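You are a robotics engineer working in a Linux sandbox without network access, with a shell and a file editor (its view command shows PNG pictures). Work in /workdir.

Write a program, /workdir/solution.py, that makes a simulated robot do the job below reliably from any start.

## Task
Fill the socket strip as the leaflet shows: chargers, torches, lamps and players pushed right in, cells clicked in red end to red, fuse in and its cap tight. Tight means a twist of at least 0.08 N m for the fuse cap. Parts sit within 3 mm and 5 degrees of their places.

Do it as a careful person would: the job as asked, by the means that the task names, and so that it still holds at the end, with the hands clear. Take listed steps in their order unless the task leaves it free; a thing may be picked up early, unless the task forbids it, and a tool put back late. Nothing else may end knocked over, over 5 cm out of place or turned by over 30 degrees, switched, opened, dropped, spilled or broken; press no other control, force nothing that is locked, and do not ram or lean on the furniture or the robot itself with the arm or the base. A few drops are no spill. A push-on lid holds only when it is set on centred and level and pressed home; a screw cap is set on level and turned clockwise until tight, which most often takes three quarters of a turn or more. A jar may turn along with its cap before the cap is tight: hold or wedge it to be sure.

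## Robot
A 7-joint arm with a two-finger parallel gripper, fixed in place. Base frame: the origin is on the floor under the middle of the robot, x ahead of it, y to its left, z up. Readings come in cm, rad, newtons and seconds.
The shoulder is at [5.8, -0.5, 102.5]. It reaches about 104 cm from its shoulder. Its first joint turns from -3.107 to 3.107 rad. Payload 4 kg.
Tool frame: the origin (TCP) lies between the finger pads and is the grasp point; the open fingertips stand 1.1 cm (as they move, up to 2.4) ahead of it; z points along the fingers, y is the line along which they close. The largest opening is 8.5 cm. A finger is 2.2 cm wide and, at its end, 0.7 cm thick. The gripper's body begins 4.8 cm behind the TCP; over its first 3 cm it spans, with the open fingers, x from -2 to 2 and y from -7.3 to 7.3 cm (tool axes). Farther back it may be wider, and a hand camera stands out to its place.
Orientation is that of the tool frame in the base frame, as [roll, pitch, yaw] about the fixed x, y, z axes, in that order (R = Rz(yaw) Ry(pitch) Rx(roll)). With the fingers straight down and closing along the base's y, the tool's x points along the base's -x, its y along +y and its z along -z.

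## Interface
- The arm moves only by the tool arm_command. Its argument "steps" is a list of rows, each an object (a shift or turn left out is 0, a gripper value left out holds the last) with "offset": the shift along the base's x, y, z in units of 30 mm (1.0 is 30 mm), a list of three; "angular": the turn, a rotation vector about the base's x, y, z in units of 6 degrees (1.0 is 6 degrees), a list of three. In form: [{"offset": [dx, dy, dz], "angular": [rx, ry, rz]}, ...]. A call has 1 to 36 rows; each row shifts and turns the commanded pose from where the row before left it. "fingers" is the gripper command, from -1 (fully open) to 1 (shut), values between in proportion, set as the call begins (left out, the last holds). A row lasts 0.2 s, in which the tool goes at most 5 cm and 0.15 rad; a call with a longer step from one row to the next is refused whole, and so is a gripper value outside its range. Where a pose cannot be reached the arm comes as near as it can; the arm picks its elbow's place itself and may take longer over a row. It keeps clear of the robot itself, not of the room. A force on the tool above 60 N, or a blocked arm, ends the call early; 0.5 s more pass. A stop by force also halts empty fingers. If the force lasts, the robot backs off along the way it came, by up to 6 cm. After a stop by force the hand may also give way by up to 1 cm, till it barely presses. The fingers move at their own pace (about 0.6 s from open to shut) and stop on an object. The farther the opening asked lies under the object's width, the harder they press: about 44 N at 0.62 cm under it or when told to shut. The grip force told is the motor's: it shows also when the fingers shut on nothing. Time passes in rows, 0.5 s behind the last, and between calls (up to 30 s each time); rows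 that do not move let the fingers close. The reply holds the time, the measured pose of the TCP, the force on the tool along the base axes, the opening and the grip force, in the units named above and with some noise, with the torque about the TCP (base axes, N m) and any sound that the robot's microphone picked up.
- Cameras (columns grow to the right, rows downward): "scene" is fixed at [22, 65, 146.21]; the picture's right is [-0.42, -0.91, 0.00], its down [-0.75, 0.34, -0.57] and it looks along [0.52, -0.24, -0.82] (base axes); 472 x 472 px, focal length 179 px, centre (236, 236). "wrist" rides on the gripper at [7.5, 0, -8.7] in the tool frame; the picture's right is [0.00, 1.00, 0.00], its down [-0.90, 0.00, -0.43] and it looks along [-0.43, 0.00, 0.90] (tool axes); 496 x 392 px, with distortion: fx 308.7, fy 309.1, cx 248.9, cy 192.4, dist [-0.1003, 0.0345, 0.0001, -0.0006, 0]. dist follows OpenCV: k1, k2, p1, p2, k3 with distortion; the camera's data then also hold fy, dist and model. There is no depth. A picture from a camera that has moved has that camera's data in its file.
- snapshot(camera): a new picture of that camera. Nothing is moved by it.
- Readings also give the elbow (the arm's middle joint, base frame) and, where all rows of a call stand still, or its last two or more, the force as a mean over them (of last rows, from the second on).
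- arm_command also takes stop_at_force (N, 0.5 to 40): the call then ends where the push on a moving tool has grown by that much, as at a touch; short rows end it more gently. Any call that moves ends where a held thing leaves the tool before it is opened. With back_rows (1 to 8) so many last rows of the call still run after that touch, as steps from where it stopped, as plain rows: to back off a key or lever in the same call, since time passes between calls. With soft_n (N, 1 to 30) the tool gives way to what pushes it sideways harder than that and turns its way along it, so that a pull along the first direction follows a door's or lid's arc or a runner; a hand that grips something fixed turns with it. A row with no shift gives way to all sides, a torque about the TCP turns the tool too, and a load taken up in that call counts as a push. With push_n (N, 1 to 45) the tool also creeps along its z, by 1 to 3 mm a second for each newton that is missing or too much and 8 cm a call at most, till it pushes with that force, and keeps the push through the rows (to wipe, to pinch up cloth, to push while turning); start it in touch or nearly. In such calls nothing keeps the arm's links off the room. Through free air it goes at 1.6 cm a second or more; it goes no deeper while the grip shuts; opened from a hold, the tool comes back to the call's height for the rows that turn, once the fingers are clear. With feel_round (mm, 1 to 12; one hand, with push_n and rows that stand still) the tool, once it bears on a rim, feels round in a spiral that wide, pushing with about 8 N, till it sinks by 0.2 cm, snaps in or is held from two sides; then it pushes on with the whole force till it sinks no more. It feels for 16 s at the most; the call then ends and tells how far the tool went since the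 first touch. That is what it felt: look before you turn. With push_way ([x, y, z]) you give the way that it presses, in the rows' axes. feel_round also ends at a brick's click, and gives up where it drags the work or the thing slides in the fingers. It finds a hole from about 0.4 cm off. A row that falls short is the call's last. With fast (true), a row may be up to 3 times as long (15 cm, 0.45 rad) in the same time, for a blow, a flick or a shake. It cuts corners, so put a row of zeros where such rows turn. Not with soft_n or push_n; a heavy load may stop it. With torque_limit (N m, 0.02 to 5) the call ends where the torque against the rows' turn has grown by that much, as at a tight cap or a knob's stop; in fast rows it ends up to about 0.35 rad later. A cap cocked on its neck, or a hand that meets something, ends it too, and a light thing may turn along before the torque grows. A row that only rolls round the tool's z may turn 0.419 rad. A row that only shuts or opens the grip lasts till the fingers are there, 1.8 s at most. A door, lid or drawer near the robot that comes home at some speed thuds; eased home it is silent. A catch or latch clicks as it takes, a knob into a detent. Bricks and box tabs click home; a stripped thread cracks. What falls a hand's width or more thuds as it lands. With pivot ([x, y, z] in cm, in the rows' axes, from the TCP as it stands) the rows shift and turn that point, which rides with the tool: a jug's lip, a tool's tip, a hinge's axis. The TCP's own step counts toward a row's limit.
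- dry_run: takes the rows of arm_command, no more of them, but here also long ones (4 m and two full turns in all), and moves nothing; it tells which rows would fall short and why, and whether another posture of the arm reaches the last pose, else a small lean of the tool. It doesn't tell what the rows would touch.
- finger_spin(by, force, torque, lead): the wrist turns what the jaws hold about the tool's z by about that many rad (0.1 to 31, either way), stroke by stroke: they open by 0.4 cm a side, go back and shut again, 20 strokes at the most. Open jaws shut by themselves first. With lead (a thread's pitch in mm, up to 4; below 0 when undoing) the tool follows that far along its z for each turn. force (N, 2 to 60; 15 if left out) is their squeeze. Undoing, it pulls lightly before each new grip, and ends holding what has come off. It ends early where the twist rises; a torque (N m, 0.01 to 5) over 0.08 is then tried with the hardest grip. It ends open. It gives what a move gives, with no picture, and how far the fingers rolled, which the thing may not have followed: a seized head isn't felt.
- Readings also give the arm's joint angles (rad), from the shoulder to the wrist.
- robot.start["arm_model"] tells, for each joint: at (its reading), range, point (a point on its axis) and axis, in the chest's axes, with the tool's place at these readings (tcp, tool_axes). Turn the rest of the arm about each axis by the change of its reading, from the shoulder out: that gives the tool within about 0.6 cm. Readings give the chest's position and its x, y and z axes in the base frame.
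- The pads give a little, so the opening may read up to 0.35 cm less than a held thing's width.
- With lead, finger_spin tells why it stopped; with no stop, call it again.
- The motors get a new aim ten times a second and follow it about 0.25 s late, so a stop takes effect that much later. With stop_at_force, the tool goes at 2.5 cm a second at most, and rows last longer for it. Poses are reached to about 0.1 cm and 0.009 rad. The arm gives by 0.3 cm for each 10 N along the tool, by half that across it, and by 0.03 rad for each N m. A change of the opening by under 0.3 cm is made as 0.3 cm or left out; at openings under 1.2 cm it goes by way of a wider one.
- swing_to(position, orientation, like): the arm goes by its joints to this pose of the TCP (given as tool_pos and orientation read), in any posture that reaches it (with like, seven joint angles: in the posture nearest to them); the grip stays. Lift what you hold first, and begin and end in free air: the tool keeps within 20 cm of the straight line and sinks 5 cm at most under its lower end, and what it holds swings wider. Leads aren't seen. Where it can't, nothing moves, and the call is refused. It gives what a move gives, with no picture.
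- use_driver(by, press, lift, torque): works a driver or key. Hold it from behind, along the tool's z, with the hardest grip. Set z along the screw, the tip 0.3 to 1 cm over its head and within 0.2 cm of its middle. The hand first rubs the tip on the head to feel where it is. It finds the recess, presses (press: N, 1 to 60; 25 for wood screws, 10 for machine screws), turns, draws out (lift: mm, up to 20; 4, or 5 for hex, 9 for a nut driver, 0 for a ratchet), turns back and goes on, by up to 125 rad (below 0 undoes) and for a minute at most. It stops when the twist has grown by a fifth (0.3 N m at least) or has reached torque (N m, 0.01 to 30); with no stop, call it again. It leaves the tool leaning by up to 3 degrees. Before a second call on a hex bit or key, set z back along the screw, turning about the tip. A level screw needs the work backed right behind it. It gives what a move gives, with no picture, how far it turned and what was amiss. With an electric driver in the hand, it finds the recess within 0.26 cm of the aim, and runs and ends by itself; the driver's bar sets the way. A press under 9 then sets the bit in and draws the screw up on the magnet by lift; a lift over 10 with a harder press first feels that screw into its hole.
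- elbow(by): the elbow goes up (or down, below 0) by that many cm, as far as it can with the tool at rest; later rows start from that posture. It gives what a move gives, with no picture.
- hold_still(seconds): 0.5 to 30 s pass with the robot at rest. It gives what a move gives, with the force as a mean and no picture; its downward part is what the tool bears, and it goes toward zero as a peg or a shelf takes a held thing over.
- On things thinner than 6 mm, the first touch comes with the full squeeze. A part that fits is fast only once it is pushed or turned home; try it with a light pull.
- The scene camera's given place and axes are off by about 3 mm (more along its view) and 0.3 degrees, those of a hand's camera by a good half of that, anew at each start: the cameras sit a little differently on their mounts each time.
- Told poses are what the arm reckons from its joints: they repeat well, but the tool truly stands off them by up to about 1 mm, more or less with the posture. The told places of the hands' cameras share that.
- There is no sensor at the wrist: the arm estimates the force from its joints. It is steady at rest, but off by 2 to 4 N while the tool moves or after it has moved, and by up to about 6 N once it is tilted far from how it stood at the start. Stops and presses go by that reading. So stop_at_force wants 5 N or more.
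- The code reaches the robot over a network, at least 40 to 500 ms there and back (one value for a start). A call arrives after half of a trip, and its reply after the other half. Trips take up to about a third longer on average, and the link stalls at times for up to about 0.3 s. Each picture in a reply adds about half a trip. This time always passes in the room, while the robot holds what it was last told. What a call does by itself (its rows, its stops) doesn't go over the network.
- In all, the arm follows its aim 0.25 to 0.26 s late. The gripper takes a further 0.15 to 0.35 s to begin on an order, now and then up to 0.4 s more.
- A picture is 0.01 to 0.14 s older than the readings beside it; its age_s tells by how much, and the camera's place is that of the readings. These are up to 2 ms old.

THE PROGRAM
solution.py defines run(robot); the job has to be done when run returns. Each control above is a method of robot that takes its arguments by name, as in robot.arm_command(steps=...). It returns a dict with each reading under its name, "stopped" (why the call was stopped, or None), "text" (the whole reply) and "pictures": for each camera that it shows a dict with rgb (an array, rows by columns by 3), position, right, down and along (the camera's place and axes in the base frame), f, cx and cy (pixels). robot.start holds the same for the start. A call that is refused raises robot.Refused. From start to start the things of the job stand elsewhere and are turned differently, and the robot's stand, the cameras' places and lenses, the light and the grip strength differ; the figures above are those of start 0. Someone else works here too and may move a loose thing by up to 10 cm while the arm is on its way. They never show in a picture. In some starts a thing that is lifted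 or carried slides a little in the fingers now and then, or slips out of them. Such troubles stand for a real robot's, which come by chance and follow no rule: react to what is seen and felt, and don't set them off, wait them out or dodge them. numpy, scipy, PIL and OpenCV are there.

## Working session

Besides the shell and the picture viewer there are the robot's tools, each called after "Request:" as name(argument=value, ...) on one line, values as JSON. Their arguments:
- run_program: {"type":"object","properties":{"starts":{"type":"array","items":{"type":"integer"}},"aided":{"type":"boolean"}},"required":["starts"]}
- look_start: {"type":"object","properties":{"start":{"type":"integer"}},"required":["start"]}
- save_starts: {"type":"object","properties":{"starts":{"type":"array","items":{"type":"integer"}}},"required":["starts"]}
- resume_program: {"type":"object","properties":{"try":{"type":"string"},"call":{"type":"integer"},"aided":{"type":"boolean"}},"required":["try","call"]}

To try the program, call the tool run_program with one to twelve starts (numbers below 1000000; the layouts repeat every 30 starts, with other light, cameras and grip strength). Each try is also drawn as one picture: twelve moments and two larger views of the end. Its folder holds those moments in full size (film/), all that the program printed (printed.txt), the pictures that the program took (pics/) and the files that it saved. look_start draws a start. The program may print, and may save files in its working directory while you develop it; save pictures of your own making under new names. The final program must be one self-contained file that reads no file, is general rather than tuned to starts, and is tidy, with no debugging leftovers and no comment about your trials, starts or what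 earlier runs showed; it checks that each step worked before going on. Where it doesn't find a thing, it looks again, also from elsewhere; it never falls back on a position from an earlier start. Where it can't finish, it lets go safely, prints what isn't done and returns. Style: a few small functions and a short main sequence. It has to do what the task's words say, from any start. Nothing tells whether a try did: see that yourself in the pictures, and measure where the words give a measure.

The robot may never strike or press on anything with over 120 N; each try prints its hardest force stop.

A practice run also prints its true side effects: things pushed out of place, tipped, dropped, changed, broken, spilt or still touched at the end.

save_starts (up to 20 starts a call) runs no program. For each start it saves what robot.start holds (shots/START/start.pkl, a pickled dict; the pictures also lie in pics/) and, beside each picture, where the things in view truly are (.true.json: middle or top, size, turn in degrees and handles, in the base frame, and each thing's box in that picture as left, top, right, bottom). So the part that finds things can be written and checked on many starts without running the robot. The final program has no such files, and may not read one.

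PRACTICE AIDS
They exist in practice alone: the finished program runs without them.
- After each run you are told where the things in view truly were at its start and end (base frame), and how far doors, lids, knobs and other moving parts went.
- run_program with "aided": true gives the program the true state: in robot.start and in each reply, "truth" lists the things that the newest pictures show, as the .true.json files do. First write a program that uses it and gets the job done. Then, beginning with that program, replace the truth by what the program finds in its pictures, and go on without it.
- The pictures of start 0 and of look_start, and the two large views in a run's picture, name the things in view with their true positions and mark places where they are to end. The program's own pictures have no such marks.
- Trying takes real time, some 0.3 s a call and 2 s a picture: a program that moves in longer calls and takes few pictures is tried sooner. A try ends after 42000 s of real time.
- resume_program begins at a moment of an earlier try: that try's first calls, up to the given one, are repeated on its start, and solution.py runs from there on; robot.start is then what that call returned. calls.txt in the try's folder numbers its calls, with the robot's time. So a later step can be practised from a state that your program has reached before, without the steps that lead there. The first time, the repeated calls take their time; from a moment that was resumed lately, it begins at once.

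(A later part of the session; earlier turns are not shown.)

View /workdir/pics/ends052.png

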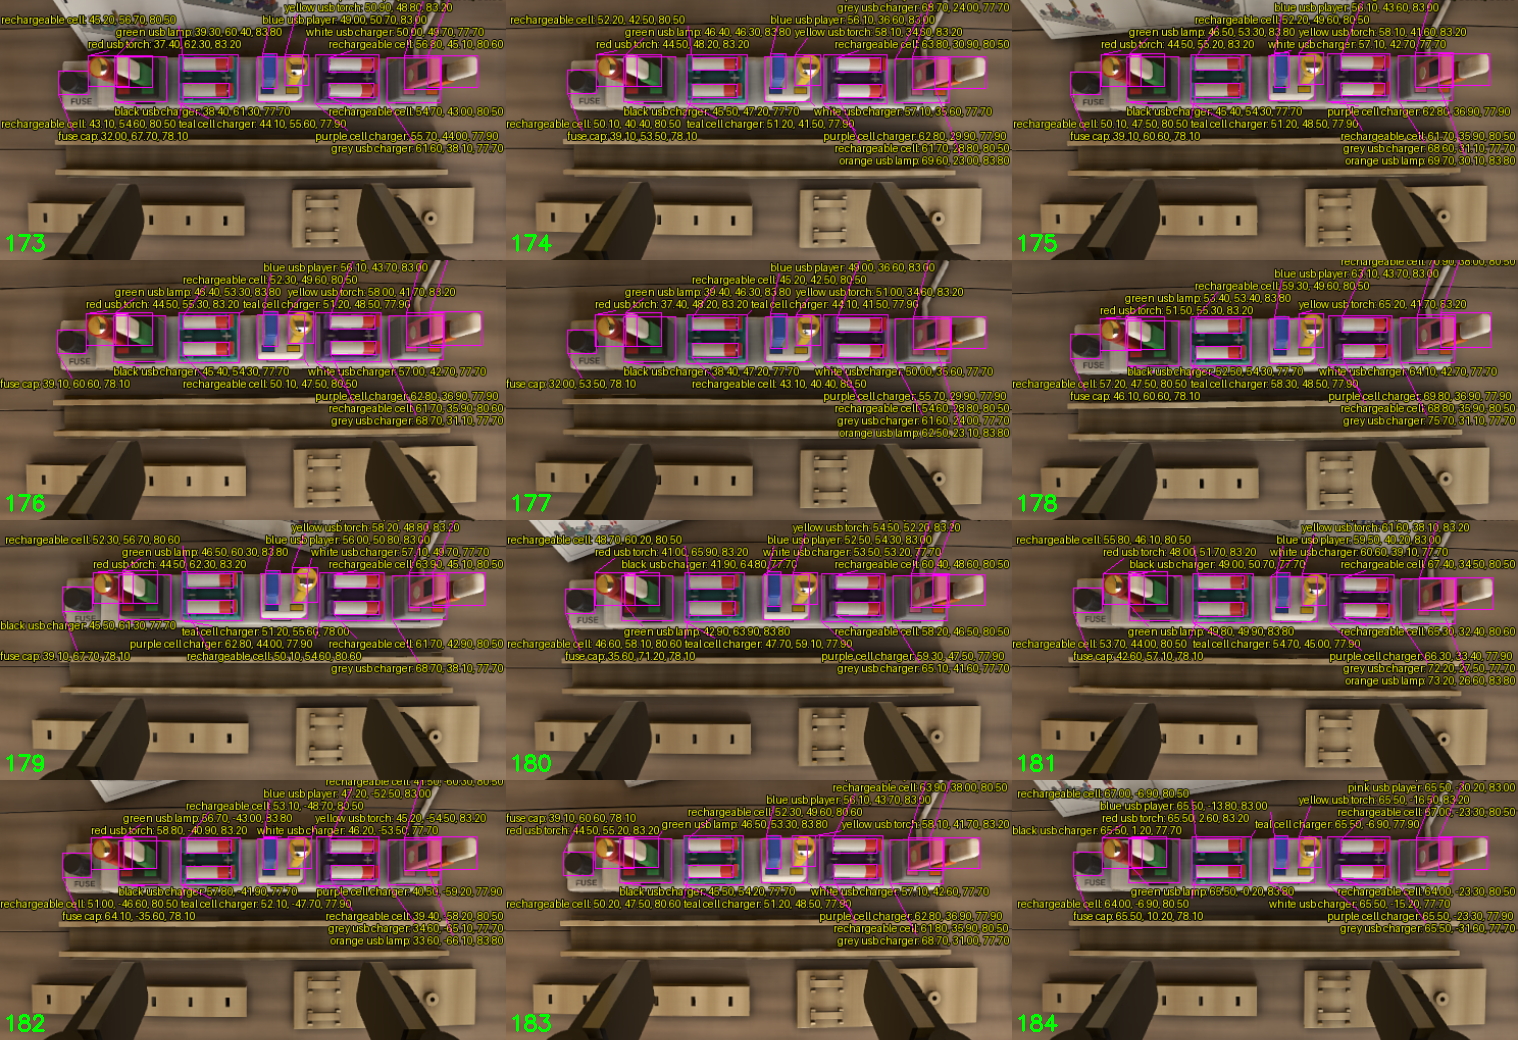

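Request:
run_program(starts=[170,200,185,186,187,188,189,190,191,192,193,194], aided=false)

```text
start 170: the program ran to its end; ended at 1886 s after 1077 calls; force stops 0; side effects: none; picture: runs/053_start170/film.png
truly, at the start (base frame, cm): fuse middle [59.4, 21.9, 75.1], turned -45.0 degrees; black usb charger middle [48.2, 45.1, 76.7], turned -45.0 degrees; red usb torch middle [32.5, 48.8, 77.1], turned -45.0 degrees; green usb lamp middle [21.9, 59.4, 77.7], turned -45.0 degrees; teal cell charger middle [66.9, 28.5, 76.9], turned 145.0 degrees; rechargeable cell middle [50.4, 34.1, 74.9], turned -45.0 degrees; rechargeable cell middle [47.2, 30.9, 74.9], turned 135.0 degrees; white usb charger middle [33.5, 59.8, 76.7], turned -45.0 degrees; blue usb player middle [36.0, 45.3, 76.9], turned -45.0 degrees; purple cell charger middle [42.2, 50.7, 76.9], turned 145.0 degrees; rechargeable cell middle [56.3, 28.0, 74.9], turned 135.0 degrees; rechargeable cell middle [53.3, 25.0, 74.9], turned -45.0 degrees; grey usb charger middle [57.8, 39.5, 76.6], turned -31.0 degrees; pink usb player middle [39.6, 41.7, 76.9], turned -45.0 degrees; orange usb lamp middle [29.0, 52.3, 77.7], turned -45.0 degrees; fuse cap middle [62.9, 14.2, 74.6], turned 92.0 degrees
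truly, at the end (base frame, cm): black usb charger middle [45.4, 61.3, 77.7], turned -45.0 degrees; red usb torch middle [44.4, 62.3, 83.2], turned -45.0 degrees; green usb lamp middle [46.5, 60.3, 83.8], turned -45.0 degrees; teal cell charger middle [51.2, 55.6, 78.0], turned -45.0 degrees; rechargeable cell middle [52.3, 56.7, 80.6], turned -45.0 degrees; rechargeable cell middle [61.8, 43.0, 80.6], turned -45.0 degrees; white usb charger middle [57.0, 49.7, 77.7], turned -45.0 degrees; blue usb player middle [56.1, 50.7, 83.0], turned -45.0 degrees; yellow usb torch middle [58.0, 48.7, 83.2], turned -46.0 degrees; purple cell charger middle [62.8, 44.0, 77.9], turned -45.0 degrees; rechargeable cell middle [63.9, 45.1, 80.5], turned -45.0 degrees; rechargeable cell middle [50.2, 54.6, 80.6], turned -45.0 degrees; grey usb charger middle [68.6, 38.1, 77.7], turned -45.0 degrees; pink usb player middle [67.6, 39.1, 83.0], turned -45.0 degrees; orange usb lamp middle [69.7, 37.2, 83.8], turned -45.0 degrees; fuse cap middle [39.1, 67.7, 78.1], turned -131.0 degrees
yellow torch: it did not go down into its place
yellow torch: it did not go down into its place
yellow torch: it did not go down into its place
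yellow torch: it left the fingers
yellow torch: it slipped out of the fingers
All parts are in.

start 200: the program ran to its end; ended at 1647 s after 852 calls; force stops 0; side effects: none; picture: runs/053_start200/film.png
truly, at the start (base frame, cm): fuse middle [59.4, 21.9, 75.1], turned -45.0 degrees; black usb charger middle [48.2, 45.1, 76.7], turned -45.0 degrees; red usb torch middle [32.5, 48.8, 77.1], turned -45.0 degrees; green usb lamp middle [21.9, 59.4, 77.7], turned -45.0 degrees; teal cell charger middle [66.9, 28.5, 76.9], turned 145.0 degrees; rechargeable cell middle [50.4, 34.1, 74.9], turned -45.0 degrees; rechargeable cell middle [47.2, 30.9, 74.9], turned 135.0 degrees; white usb charger middle [33.5, 59.8, 76.7], turned -45.0 degrees; blue usb player middle [36.0, 45.3, 76.9], turned -45.0 degrees; yellow usb torch middle [26.4, 61.6, 73.8], turned 114.0 degrees; purple cell charger middle [42.2, 50.7, 76.9], turned 145.0 degrees; rechargeable cell middle [56.3, 28.0, 74.9], turned 135.0 degrees; rechargeable cell middle [53.3, 25.0, 74.9], turned -45.0 degrees; grey usb charger middle [57.8, 39.5, 76.6], turned -31.0 degrees; pink usb player middle [39.6, 41.7, 76.9], turned -45.0 degrees; orange usb lamp middle [29.0, 52.3, 77.7], turned -45.0 degrees
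truly, at the end (base frame, cm): black usb charger middle [45.4, 61.3, 77.7], turned -45.0 degrees; red usb torch middle [44.4, 62.3, 83.2], turned -45.0 degrees; green usb lamp middle [46.4, 60.4, 83.8], turned -45.0 degrees; teal cell charger middle [51.2, 55.6, 77.9], turned -45.0 degrees; rechargeable cell middle [63.8, 45.1, 80.5], turned -45.0 degrees; rechargeable cell middle [50.2, 54.6, 80.6], turned -45.0 degrees; white usb charger middle [57.0, 49.7, 77.7], turned -45.0 degrees; blue usb player middle [56.1, 50.8, 83.0], turned -45.0 degrees; yellow usb torch middle [58.0, 48.8, 83.2], turned -45.0 degrees; purple cell charger middle [62.8, 44.0, 77.9], turned -45.0 degrees; rechargeable cell middle [52.3, 56.7, 80.5], turned -45.0 degrees; rechargeable cell middle [61.7, 43.0, 80.5], turned -45.0 degrees; grey usb charger middle [68.6, 38.1, 77.7], turned -45.0 degrees; pink usb player middle [67.7, 39.2, 83.0], turned -45.0 degrees; orange usb lamp middle [69.7, 37.2, 83.8], turned -45.0 degrees; fuse cap middle [39.1, 67.7, 78.1], turned 105.0 degrees
fuse cap: it has been moved
All parts are in.

start 185: the program ran to its end; ended at 1631 s after 846 calls; force stops 0; side effects: none; picture: runs/053_start185/film.png
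truly, at the start (base frame, cm): black usb charger middle [48.2, 31.0, 76.7], turned -45.0 degrees; red usb torch middle [29.5, 32.4, 73.8], turned -42.0 degrees; green usb lamp middle [21.9, 45.3, 77.7], turned -45.0 degrees; teal cell charger middle [65.5, 16.6, 76.9], turned 45.0 degrees; rechargeable cell middle [50.4, 20.0, 74.9], turned -45.0 degrees; rechargeable cell middle [47.2, 16.8, 74.9], turned 135.0 degrees; white usb charger middle [24.6, 50.8, 75.6], turned -163.0 degrees; blue usb player middle [36.1, 31.1, 76.9], turned -45.0 degrees; yellow usb torch middle [20.2, 40.2, 74.5], turned -135.0 degrees; purple cell charger middle [40.8, 38.4, 76.9], turned -45.0 degrees; rechargeable cell middle [56.3, 13.9, 74.9], turned 135.0 degrees; rechargeable cell middle [53.3, 10.9, 74.9], turned -45.0 degrees; grey usb charger middle [55.6, 23.6, 76.7], turned -45.0 degrees; pink usb player middle [39.6, 27.6, 76.9], turned -45.0 degrees; orange usb lamp middle [29.0, 38.2, 77.7], turned -45.0 degrees; fuse cap middle [60.9, -2.1, 74.1], turned -150.0 degrees
truly, at the end (base frame, cm): black usb charger middle [45.4, 47.2, 77.7], turned -45.0 degrees; red usb torch middle [44.5, 48.2, 83.2], turned -45.0 degrees; green usb lamp middle [46.4, 46.2, 83.8], turned -45.0 degrees; teal cell charger middle [51.2, 41.5, 77.9], turned -45.0 degrees; rechargeable cell middle [52.2, 42.5, 80.5], turned -45.0 degrees; rechargeable cell middle [50.1, 40.4, 80.5], turned -45.0 degrees; white usb charger middle [57.1, 35.6, 77.7], turned -45.0 degrees; blue usb player middle [56.1, 36.6, 83.0], turned -45.0 degrees; yellow usb torch middle [58.0, 34.6, 83.2], turned -45.0 degrees; purple cell charger middle [62.8, 29.9, 77.9], turned -45.0 degrees; rechargeable cell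 middle [63.9, 30.9, 80.5], turned -45.0 degrees; rechargeable cell middle [61.7, 28.8, 80.5], turned -45.0 degrees; grey usb charger middle [68.7, 24.0, 77.7], turned -45.0 degrees; pink usb player middle [67.7, 25.0, 83.0], turned -45.0 degrees; orange usb lamp middle [69.7, 23.0, 83.8], turned 135.0 degrees; fuse cap middle [39.1, 53.5, 78.1], turned -101.0 degrees
All parts are in.

start 186: the program ran to its end; ended at 2045 s after 1028 calls; force stops 0; side effects: none; picture: runs/053_start186/film.png
truly, at the start (base frame, cm): black usb charger middle [55.3, 38.1, 76.7], turned -45.0 degrees; red usb torch middle [36.1, 38.9, 73.8], turned 133.0 degrees; green usb lamp middle [29.0, 52.3, 77.7], turned -45.0 degrees; teal cell charger middle [84.5, 21.0, 75.6], turned 141.0 degrees; rechargeable cell middle [57.5, 27.1, 74.9], turned -45.0 degrees; rechargeable cell middle [54.2, 23.9, 74.9], turned 135.0 degrees; white usb charger middle [40.6, 52.8, 76.7], turned -45.0 degrees; blue usb player middle [43.1, 38.2, 76.9], turned -45.0 degrees; yellow usb torch middle [30.1, 41.9, 73.6], turned -132.0 degrees; purple cell charger middle [47.9, 45.5, 76.9], turned -45.0 degrees; rechargeable cell middle [63.3, 21.0, 74.9], turned 135.0 degrees; rechargeable cell middle [60.4, 18.0, 74.9], turned -45.0 degrees; grey usb charger middle [62.6, 30.7, 76.7], turned -45.0 degrees; pink usb player middle [46.7, 34.7, 76.9], turned -45.0 degrees; orange usb lamp middle [36.0, 45.3, 77.7], turned -45.0 degrees; fuse cap middle [71.8, 5.5, 74.1], turned -104.0 degrees
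truly, at the end (base frame, cm): black usb charger middle [52.5, 54.3, 77.7], turned -45.0 degrees; red usb torch middle [51.5, 55.3, 83.2], turned -45.0 degrees; green usb lamp middle [53.6, 53.3, 83.8], turned -45.0 degrees; teal cell charger middle [58.2, 48.5, 77.9], turned -45.0 degrees; rechargeable cell middle [70.9, 38.0, 80.5], turned -45.0 degrees; rechargeable cell middle [57.2, 47.5, 80.5], turned -45.0 degrees; white usb charger middle [64.1, 42.7, 77.7], turned -45.0 degrees; blue usb player middle [63.2, 43.6, 83.0], turned -45.0 degrees; yellow usb torch middle [65.2, 41.8, 83.3], turned 135.0 degrees; purple cell charger middle [69.9, 37.0, 77.9], turned -45.0 degrees; rechargeable cell middle [59.3, 49.6, 80.5], turned -45.0 degrees; rechargeable cell middle [68.8, 35.9, 80.5], turned -45.0 degrees; grey usb charger middle [75.7, 31.1, 77.7], turned -45.0 degrees; pink usb player middle [74.7, 32.1, 83.0], turned -45.0 degrees; orange usb lamp middle [76.8, 30.1, 83.8], turned -45.0 degrees; fuse cap middle [46.1, 60.6, 78.1], turned -92.0 degrees
teal charger: it left the fingers
teal charger: it slipped out of the fingers
teal charger: it has slid too far to be carried
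red torch: it left the fingers
red torch: it slipped out of the fingers
All parts are in.

start 187: the program ran to its end; ended at 1479 s after 835 calls; force stops 0; side effects: none; picture: runs/053_start187/film.png
truly, at the start (base frame, cm): black usb charger middle [46.3, 25.3, 76.7], turned 168.0 degrees; red usb torch middle [26.1, 28.4, 73.8], turned 139.0 degrees; green usb lamp middle [18.4, 41.7, 77.7], turned -45.0 degrees; teal cell charger middle [59.3, 12.8, 76.9], turned -45.0 degrees; rechargeable cell middle [46.9, 16.5, 74.9], turned -45.0 degrees; rechargeable cell middle [43.6, 13.3, 74.9], turned 135.0 degrees; white usb charger middle [31.6, 43.3, 76.7], turned 27.0 degrees; blue usb player middle [32.5, 27.6, 76.9], turned -45.0 degrees; yellow usb torch middle [17.1, 33.5, 73.6], turned -113.0 degrees; purple cell charger middle [37.3, 34.9, 76.9], turned -45.0 degrees; rechargeable cell middle [52.7, 10.4, 74.9], turned 135.0 degrees; rechargeable cell middle [49.8, 7.4, 74.9], turned -45.0 degrees; grey usb charger middle [52.0, 20.1, 76.7], turned -45.0 degrees; pink usb player middle [36.1, 24.1, 76.9], turned -45.0 degrees; orange usb lamp middle [25.4, 34.7, 77.7], turned -45.0 degrees; fuse cap middle [56.0, -4.0, 74.1], turned 122.0 degrees
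truly, at the end (base frame, cm): black usb charger middle [41.9, 43.6, 77.7], turned -45.0 degrees; red usb torch middle [40.9, 44.6, 83.2], turned -45.0 degrees; green usb lamp middle [42.9, 42.7, 83.8], turned -45.0 degrees; teal cell charger middle [47.6, 37.9, 77.9], turned -45.0 degrees; rechargeable cell middle [60.3, 27.4, 80.5], turned -45.0 degrees; rechargeable cell middle [46.6, 36.9, 80.6], turned -45.0 degrees; white usb charger middle [53.5, 32.1, 77.7], turned -45.0 degrees; blue usb player middle [52.5, 33.1, 83.0], turned -45.0 degrees; yellow usb torch middle [54.5, 31.1, 83.2], turned -45.0 degrees; purple cell charger middle [59.3, 26.3, 77.9], turned -45.0 degrees; rechargeable cell middle [48.7, 39.0, 80.5], turned -45.0 degrees; rechargeable cell middle [58.2, 25.3, 80.5], turned -46.0 degrees; grey usb charger middle [65.1, 20.5, 77.7], turned -45.0 degrees; pink usb player middle [64.1, 21.5, 83.0], turned -45.0 degrees; orange usb lamp middle [66.0, 19.6, 83.8], turned 135.0 degrees; fuse cap middle [35.5, 50.0, 78.1], turned -175.0 degrees
cell 2: it left the fingers
cell 2: it slipped out of the fingers
yellow torch: it left the fingers
yellow torch: it slipped out of the fingers
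All parts are in.

start 188: the program ran to its end; ended at 1481 s after 732 calls; force stops 0; side effects: none; picture: runs/053_start188/film.png
truly, at the start (base frame, cm): fuse middle [59.4, 7.8, 75.1], turned -45.0 degrees; black usb charger middle [48.2, 31.0, 76.7], turned -45.0 degrees; red usb torch middle [33.6, 38.9, 73.8], turned 126.0 degrees; green usb lamp middle [21.9, 45.3, 77.7], turned -45.0 degrees; teal cell charger middle [62.9, 16.4, 76.9], turned -45.0 degrees; rechargeable cell middle [50.4, 20.0, 74.9], turned -45.0 degrees; rechargeable cell middle [47.2, 16.8, 74.9], turned 135.0 degrees; white usb charger middle [33.5, 45.7, 76.7], turned -45.0 degrees; blue usb player middle [36.1, 31.1, 76.9], turned -45.0 degrees; yellow usb torch middle [25.4, 41.7, 77.1], turned -45.0 degrees; purple cell charger middle [40.8, 38.4, 76.9], turned -45.0 degrees; rechargeable cell middle [56.3, 13.9, 74.9], turned 135.0 degrees; rechargeable cell middle [52.1, 12.0, 74.9], turned -45.0 degrees; grey usb charger middle [55.6, 23.6, 76.7], turned -45.0 degrees; pink usb player middle [39.6, 27.6, 76.9], turned -45.0 degrees; orange usb lamp middle [29.0, 38.2, 77.7], turned -45.0 degrees
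truly, at the end (base frame, cm): black usb charger middle [45.4, 47.2, 77.7], turned -45.0 degrees; red usb torch middle [44.5, 48.2, 83.2], turned -45.0 degrees; green usb lamp middle [46.5, 46.2, 83.8], turned -45.0 degrees; teal cell charger middle [51.2, 41.5, 77.9], turned -45.0 degrees; rechargeable cell middle [52.2, 42.5, 80.5], turned -45.0 degrees; rechargeable cell middle [50.1, 40.4, 80.6], turned -45.0 degrees; white usb charger middle [57.1, 35.6, 77.7], turned -45.0 degrees; blue usb player middle [56.1, 36.6, 83.0], turned -45.0 degrees; yellow usb torch middle [58.1, 34.6, 83.2], turned 135.0 degrees; purple cell charger middle [62.8, 29.9, 77.9], turned -45.0 degrees; rechargeable cell middle [63.9, 30.9, 80.5], turned -45.0 degrees; rechargeable cell middle [61.7, 28.8, 80.5], turned -45.0 degrees; grey usb charger middle [68.7, 24.0, 77.7], turned -45.0 degrees; pink usb player middle [67.7, 25.0, 83.0], turned -45.0 degrees; orange usb lamp middle [69.6, 23.0, 83.8], turned 135.0 degrees; fuse cap middle [39.1, 53.5, 78.1], turned -76.0 degrees
All parts are in.

start 189: the program ran to its end; ended at 1168 s after 682 calls; force stops 0; side effects: none; picture: runs/053_start189/film.png
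truly, at the start (base frame, cm): black usb charger middle [44.7, 41.6, 76.7], turned -45.0 degrees; red usb torch middle [29.0, 45.3, 77.1], turned -45.0 degrees; green usb lamp middle [18.4, 55.9, 77.7], turned -45.0 degrees; teal cell charger middle [59.3, 27.0, 76.9], turned -45.0 degrees; rechargeable cell middle [46.9, 30.6, 74.9], turned -45.0 degrees; rechargeable cell middle [43.6, 27.4, 74.9], turned 135.0 degrees; white usb charger middle [30.0, 56.3, 76.7], turned -45.0 degrees; blue usb player middle [32.5, 41.7, 76.9], turned -45.0 degrees; yellow usb torch middle [23.4, 56.3, 73.8], turned 125.0 degrees; purple cell charger middle [37.2, 49.0, 76.9], turned -45.0 degrees; rechargeable cell middle [52.7, 24.5, 74.9], turned 135.0 degrees; rechargeable cell middle [49.8, 21.5, 74.9], turned -45.0 degrees; grey usb charger middle [52.0, 34.2, 76.7], turned -45.0 degrees; pink usb player middle [36.0, 38.2, 76.9], turned -45.0 degrees; orange usb lamp middle [25.4, 48.8, 77.7], turned -45.0 degrees; fuse cap middle [70.5, 25.5, 74.1], turned -157.0 degrees
truly, at the end (base frame, cm): black usb charger middle [41.9, 57.8, 77.7], turned -45.0 degrees; red usb torch middle [40.9, 58.8, 83.2], turned -45.0 degrees; green usb lamp middle [42.9, 56.8, 83.8], turned -45.0 degrees; teal cell charger middle [47.6, 52.1, 77.9], turned -45.0 degrees; rechargeable cell middle [60.3, 41.5, 80.5], turned -45.0 degrees; rechargeable cell middle [58.2, 39.4, 80.5], turned -45.0 degrees; white usb charger middle [53.5, 46.2, 77.7], turned -45.0 degrees; blue usb player middle [52.5, 47.2, 83.0], turned -45.0 degrees; yellow usb torch middle [54.5, 45.2, 83.2], turned -45.0 degrees; purple cell charger middle [59.2, 40.5, 77.9], turned -45.0 degrees; rechargeable cell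 middle [48.7, 53.1, 80.5], turned -45.0 degrees; rechargeable cell middle [46.6, 51.0, 80.5], turned -45.0 degrees; grey usb charger middle [65.1, 34.6, 77.7], turned -45.0 degrees; pink usb player middle [64.1, 35.6, 83.0], turned -45.0 degrees; orange usb lamp middle [66.2, 33.6, 83.8], turned 134.0 degrees; fuse cap middle [35.5, 64.1, 78.1], turned -64.0 degrees
All parts are in.

start 190: the program ran to its end; ended at 1617 s after 879 calls; force stops 0; side effects: none; picture: runs/053_start190/film.png
truly, at the start (base frame, cm): fuse middle [62.9, 18.4, 75.1], turned -45.0 degrees; black usb charger middle [50.9, 45.2, 76.7], turned -127.0 degrees; red usb torch middle [29.3, 42.0, 73.6], turned -139.0 degrees; green usb lamp middle [25.4, 55.9, 77.7], turned -45.0 degrees; teal cell charger middle [66.4, 27.0, 76.9], turned -45.0 degrees; rechargeable cell middle [53.9, 30.6, 74.9], turned -45.0 degrees; rechargeable cell middle [51.5, 26.7, 74.9], turned 133.0 degrees; white usb charger middle [37.0, 56.3, 76.7], turned -45.0 degrees; blue usb player middle [39.6, 41.7, 76.9], turned -45.0 degrees; yellow usb torch middle [32.2, 54.8, 73.8], turned 127.0 degrees; purple cell charger middle [44.3, 49.0, 76.9], turned -45.0 degrees; rechargeable cell middle [59.4, 25.1, 74.9], turned 134.0 degrees; rechargeable cell middle [56.8, 21.5, 74.9], turned -45.0 degrees; grey usb charger middle [59.1, 34.2, 76.7], turned -45.0 degrees; pink usb player middle [43.1, 38.2, 76.9], turned -45.0 degrees; orange usb lamp middle [32.5, 48.8, 77.7], turned -45.0 degrees
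truly, at the end (base frame, cm): black usb charger middle [49.0, 57.8, 77.7], turned -45.0 degrees; red usb torch middle [47.9, 58.8, 83.3], turned 134.0 degrees; green usb lamp middle [50.0, 56.9, 83.8], turned -45.0 degrees; teal cell charger middle [54.7, 52.1, 77.9], turned -45.0 degrees; rechargeable cell middle [55.8, 53.1, 80.5], turned -45.0 degrees; rechargeable cell middle [65.3, 39.4, 80.5], turned -44.0 degrees; white usb charger middle [60.6, 46.2, 77.7], turned -45.0 degrees; blue usb player middle [59.6, 47.2, 83.0], turned -44.0 degrees; yellow usb torch middle [61.5, 45.2, 83.2], turned 135.0 degrees; purple cell charger middle [66.3, 40.5, 77.9], turned -45.0 degrees; rechargeable cell middle [67.4, 41.6, 80.5], turned -45.0 degrees; rechargeable cell middle [53.7, 51.0, 80.5], turned -45.0 degrees; grey usb charger middle [72.2, 34.6, 77.7], turned -45.0 degrees; pink usb player middle [71.3, 35.7, 83.0], turned -45.0 degrees; orange usb lamp middle [73.2, 33.7, 83.8], turned -45.0 degrees; fuse cap middle [42.6, 64.2, 78.1], turned 77.0 degrees
All parts are in.

start 191: the program ran to its end; ended at 1189 s after 683 calls; force stops 0; side effects: none; picture: runs/053_start191/film.png
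truly, at the start (base frame, cm): fuse middle [52.3, 14.9, 75.1], turned -45.0 degrees; black usb charger middle [41.1, 38.1, 76.7], turned -45.0 degrees; red usb torch middle [24.1, 36.1, 73.8], turned -70.0 degrees; green usb lamp middle [14.8, 52.3, 77.7], turned -45.0 degrees; teal cell charger middle [55.8, 23.4, 76.9], turned -45.0 degrees; rechargeable cell middle [43.3, 27.1, 74.9], turned -45.0 degrees; rechargeable cell middle [40.1, 23.9, 74.9], turned 135.0 degrees; white usb charger middle [27.5, 54.3, 76.7], turned -120.0 degrees; blue usb player middle [29.0, 38.2, 76.9], turned -45.0 degrees; yellow usb torch middle [12.3, 45.7, 73.8], turned -135.0 degrees; purple cell charger middle [33.7, 45.5, 76.9], turned -45.0 degrees; rechargeable cell middle [49.3, 20.9, 74.9], turned 135.0 degrees; rechargeable cell middle [46.2, 18.0, 74.9], turned -45.0 degrees; grey usb charger middle [48.5, 30.7, 76.7], turned -45.0 degrees; pink usb player middle [32.5, 34.7, 76.9], turned -45.0 degrees; orange usb lamp middle [21.9, 45.3, 77.7], turned -45.0 degrees
truly, at the end (base frame, cm): black usb charger middle [38.4, 54.3, 77.7], turned -45.0 degrees; red usb torch middle [37.4, 55.3, 83.2], turned -45.0 degrees; green usb lamp middle [39.4, 53.3, 83.8], turned -45.0 degrees; teal cell charger middle [44.1, 48.5, 77.9], turned -45.0 degrees; rechargeable cell middle [45.2, 49.6, 80.5], turned -45.0 degrees; rechargeable cell middle [43.0, 47.5, 80.5], turned -45.0 degrees; white usb charger middle [50.0, 42.7, 77.7], turned -45.0 degrees; blue usb player middle [49.0, 43.7, 83.0], turned -45.0 degrees; yellow usb torch middle [51.0, 41.7, 83.2], turned -45.0 degrees; purple cell charger middle [55.7, 36.9, 77.9], turned -45.0 degrees; rechargeable cell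 middle [56.8, 38.0, 80.5], turned -45.0 degrees; rechargeable cell middle [54.7, 35.9, 80.5], turned -45.0 degrees; grey usb charger middle [61.6, 31.1, 77.7], turned -45.0 degrees; pink usb player middle [60.6, 32.1, 83.0], turned -45.0 degrees; orange usb lamp middle [62.7, 30.0, 83.8], turned 136.0 degrees; fuse cap middle [32.0, 60.6, 78.1], turned 30.0 degrees
All parts are in.

start 192: the program ran to its end; ended at 1512 s after 810 calls; force stops 0; side effects: none; picture: runs/053_start192/film.png
truly, at the start (base frame, cm): fuse middle [66.5, 14.9, 75.1], turned -45.0 degrees; black usb charger middle [57.4, 36.1, 76.7], turned 142.0 degrees; red usb torch middle [39.6, 41.7, 77.1], turned -45.0 degrees; green usb lamp middle [29.0, 52.3, 77.7], turned -45.0 degrees; teal cell charger middle [80.6, 18.9, 75.6], turned 157.0 degrees; rechargeable cell middle [57.5, 27.1, 74.9], turned -45.0 degrees; rechargeable cell middle [54.2, 23.9, 74.9], turned 135.0 degrees; white usb charger middle [40.6, 52.8, 76.7], turned -45.0 degrees; blue usb player middle [43.1, 38.2, 76.9], turned -45.0 degrees; yellow usb torch middle [28.0, 45.6, 73.8], turned -80.0 degrees; purple cell charger middle [47.9, 45.5, 76.9], turned -45.0 degrees; rechargeable cell middle [63.3, 21.0, 74.9], turned 135.0 degrees; rechargeable cell middle [60.4, 18.0, 74.9], turned -45.0 degrees; grey usb charger middle [62.6, 30.7, 76.7], turned -45.0 degrees; pink usb player middle [46.7, 34.7, 76.9], turned -45.0 degrees; fuse cap middle [69.2, 4.2, 74.1], turned 115.0 degrees
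truly, at the end (base frame, cm): black usb charger middle [52.5, 54.3, 77.7], turned -45.0 degrees; red usb torch middle [51.5, 55.3, 83.2], turned -44.0 degrees; green usb lamp middle [53.5, 53.3, 83.8], turned -45.0 degrees; teal cell charger middle [58.3, 48.5, 77.9], turned -45.0 degrees; rechargeable cell middle [70.9, 38.0, 80.5], turned -45.0 degrees; rechargeable cell middle [57.2, 47.5, 80.5], turned -45.0 degrees; white usb charger middle [64.1, 42.7, 77.7], turned -45.0 degrees; blue usb player middle [63.1, 43.6, 83.0], turned -45.0 degrees; yellow usb torch middle [65.2, 41.8, 83.2], turned -45.0 degrees; purple cell charger middle [69.8, 36.9, 77.9], turned -45.0 degrees; rechargeable cell middle [59.3, 49.6, 80.5], turned -45.0 degrees; rechargeable cell middle [68.8, 35.9, 80.5], turned -45.0 degrees; grey usb charger middle [75.7, 31.1, 77.7], turned -45.0 degrees; pink usb player middle [74.7, 32.1, 83.0], turned -45.0 degrees; orange usb lamp middle [76.7, 30.1, 83.8], turned -45.0 degrees; fuse cap middle [46.1, 60.6, 78.1], turned -137.0 degrees
All parts are in.

start 193: the program ran to its end; ended at 1627 s after 862 calls; force stops 0; side effects: none; picture: runs/053_start193/film.png
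truly, at the start (base frame, cm): fuse middle [55.9, 4.3, 75.1], turned -45.0 degrees; black usb charger middle [44.7, 27.5, 76.7], turned -45.0 degrees; red usb torch middle [23.0, 29.0, 73.8], turned 144.0 degrees; green usb lamp middle [18.4, 41.7, 77.7], turned -45.0 degrees; teal cell charger middle [62.6, 11.9, 76.9], turned 163.0 degrees; rechargeable cell middle [46.9, 16.5, 74.9], turned -45.0 degrees; rechargeable cell middle [43.6, 13.3, 74.9], turned 135.0 degrees; white usb charger middle [31.8, 40.7, 76.7], turned 18.0 degrees; blue usb player middle [32.5, 27.6, 76.9], turned -45.0 degrees; yellow usb torch middle [19.2, 35.3, 73.8], turned -47.0 degrees; purple cell charger middle [37.3, 34.9, 76.9], turned -45.0 degrees; rechargeable cell middle [52.7, 10.4, 74.9], turned 135.0 degrees; rechargeable cell middle [49.8, 7.4, 74.9], turned -45.0 degrees; grey usb charger middle [52.0, 20.1, 76.7], turned -45.0 degrees; pink usb player middle [36.1, 24.1, 76.9], turned -45.0 degrees; orange usb lamp middle [25.4, 34.7, 77.7], turned -45.0 degrees
truly, at the end (base frame, cm): black usb charger middle [41.9, 43.6, 77.7], turned -45.0 degrees; red usb torch middle [40.9, 44.7, 83.2], turned -44.0 degrees; green usb lamp middle [42.9, 42.7, 83.8], turned -45.0 degrees; teal cell charger middle [47.6, 37.9, 77.9], turned -45.0 degrees; rechargeable cell middle [60.3, 27.4, 80.5], turned -45.0 degrees; rechargeable cell middle [58.2, 25.3, 80.6], turned -45.0 degrees; white usb charger middle [53.5, 32.1, 77.7], turned -45.0 degrees; blue usb player middle [52.5, 33.1, 83.0], turned -45.0 degrees; yellow usb torch middle [54.5, 31.1, 83.2], turned -45.0 degrees; purple cell charger middle [59.3, 26.3, 77.9], turned -45.0 degrees; rechargeable cell middle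 [48.7, 39.0, 80.5], turned -45.0 degrees; rechargeable cell middle [46.6, 36.9, 80.6], turned -45.0 degrees; grey usb charger middle [65.1, 20.5, 77.7], turned -45.0 degrees; pink usb player middle [64.1, 21.5, 83.0], turned 135.0 degrees; orange usb lamp middle [66.1, 19.5, 83.8], turned 135.0 degrees; fuse cap middle [35.5, 50.0, 78.1], turned -98.0 degrees
purple charger: it left the fingers
pink player: it left the fingers
pink player: it slipped out of the fingers
All parts are in.

start 194: the program ran to its end; ended at 1547 s after 795 calls; force stops 0; side effects: none; picture: runs/053_start194/film.png
truly, at the start (base frame, cm): fuse middle [59.4, 14.9, 75.1], turned -45.0 degrees; black usb charger middle [48.2, 38.1, 76.7], turned -45.0 degrees; red usb torch middle [30.8, 36.8, 73.8], turned 137.0 degrees; green usb lamp middle [21.9, 52.3, 77.7], turned -45.0 degrees; teal cell charger middle [62.9, 23.4, 76.9], turned -45.0 degrees; rechargeable cell middle [50.4, 27.1, 74.9], turned -45.0 degrees; rechargeable cell middle [47.2, 23.9, 74.9], turned 135.0 degrees; white usb charger middle [33.5, 52.8, 76.7], turned -45.0 degrees; blue usb player middle [36.0, 38.2, 76.9], turned -45.0 degrees; yellow usb torch middle [20.9, 44.7, 73.8], turned -135.0 degrees; purple cell charger middle [40.8, 45.5, 76.9], turned -45.0 degrees; rechargeable cell middle [56.3, 21.0, 74.9], turned 135.0 degrees; rechargeable cell middle [53.3, 18.0, 74.9], turned -45.0 degrees; grey usb charger middle [55.6, 30.7, 76.7], turned -45.0 degrees; pink usb player middle [39.6, 34.7, 76.9], turned -45.0 degrees; orange usb lamp middle [29.0, 45.3, 77.7], turned -45.0 degrees
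truly, at the end (base frame, cm): black usb charger middle [45.4, 54.3, 77.7], turned -45.0 degrees; red usb torch middle [44.5, 55.2, 83.2], turned -45.0 degrees; green usb lamp middle [46.4, 53.3, 83.8], turned -45.0 degrees; teal cell charger middle [51.2, 48.5, 77.9], turned -45.0 degrees; rechargeable cell middle [52.3, 49.6, 80.5], turned -45.0 degrees; rechargeable cell middle [61.8, 35.9, 80.6], turned -45.0 degrees; white usb charger middle [57.1, 42.7, 77.7], turned -45.0 degrees; blue usb player middle [56.1, 43.6, 83.0], turned -45.0 degrees; yellow usb torch middle [58.1, 41.7, 83.2], turned 136.0 degrees; purple cell charger middle [62.8, 36.9, 77.9], turned -45.0 degrees; rechargeable cell middle [63.9, 38.0, 80.6], turned -45.0 degrees; rechargeable cell middle [50.1, 47.5, 80.5], turned -45.0 degrees; grey usb charger middle [68.7, 31.1, 77.7], turned -45.0 degrees; pink usb player middle [67.7, 32.1, 83.0], turned -45.0 degrees; orange usb lamp middle [69.7, 30.1, 83.8], turned -45.0 degrees; fuse cap middle [39.1, 60.6, 78.1], turned 98.0 degrees
fuse cap: it has been moved
All parts are in.
```

```bash
cd /workdir && cmp solution.py final_rev13.py && echo same && python - <<'EOF'
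import cv2,numpy as np,glob
ims=[]
for s in [170,200,*range(185,195)]:
    im=cv2.imread(f'runs/053_start{s}/film.png')[660:920,707:1213].copy()
    cv2.putText(im,str(s),(3,250),0,.7,(0,255,0),2); ims.append(im)
cv2.imwrite('pics/ends053.png',np.vstack([np.hstack(ims[i:i+3]) for i in range(0,12,3)]))
EOF
grep -H "left the fingers\|closed to\|did not\|no room\|slid too" runs/05[23]_start*/printed.txt | sed 's#runs/##; s#/printed.txt##' | sort | uniq -c
```

```text
same
      1 052_start178:teal charger: there is no room to put it down
      1 052_start178:yellow torch: it left the fingers
      1 052_start179:yellow torch: the fingers closed to 6.08 cm, not 6.9 cm
      1 052_start180:cell 2: it left the fingers
      1 052_start180:purple charger: it left the fingers
      3 052_start180:yellow torch: it did not click in
      1 052_start180:yellow torch: it did not go down into its place
      1 052_start180:yellow torch: it left the fingers
      1 052_start182:yellow torch: the fingers closed to 6.16 cm, not 6.9 cm
      3 053_start170:yellow torch: it did not go down into its place
      1 053_start170:yellow torch: it left the fingers
      1 053_start186:red torch: it left the fingers
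      1 053_start186:teal charger: it has slid too far to be carried
      1 053_start186:teal charger: it left the fingers
      1 053_start187:cell 2: it left the fingers
      1 053_start187:yellow torch: it left the fingers
      1 053_start193:pink player: it left the fingers
      1 053_start193:purple charger: it left the fingers
```

View /workdir/pics/ends053.png

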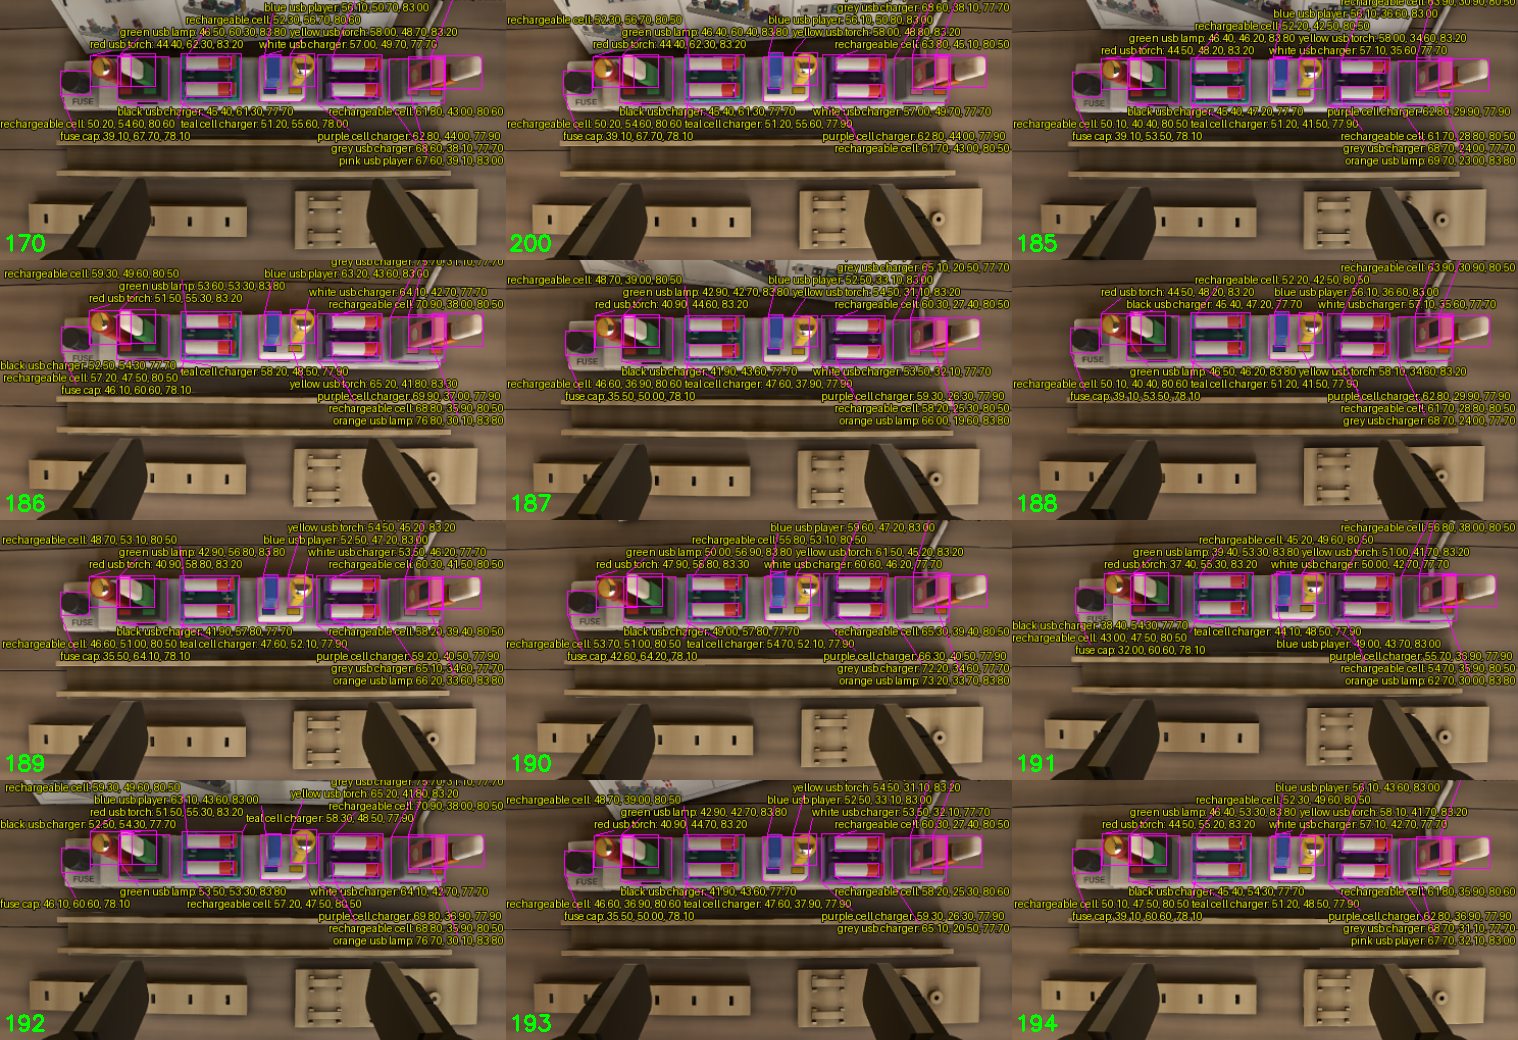

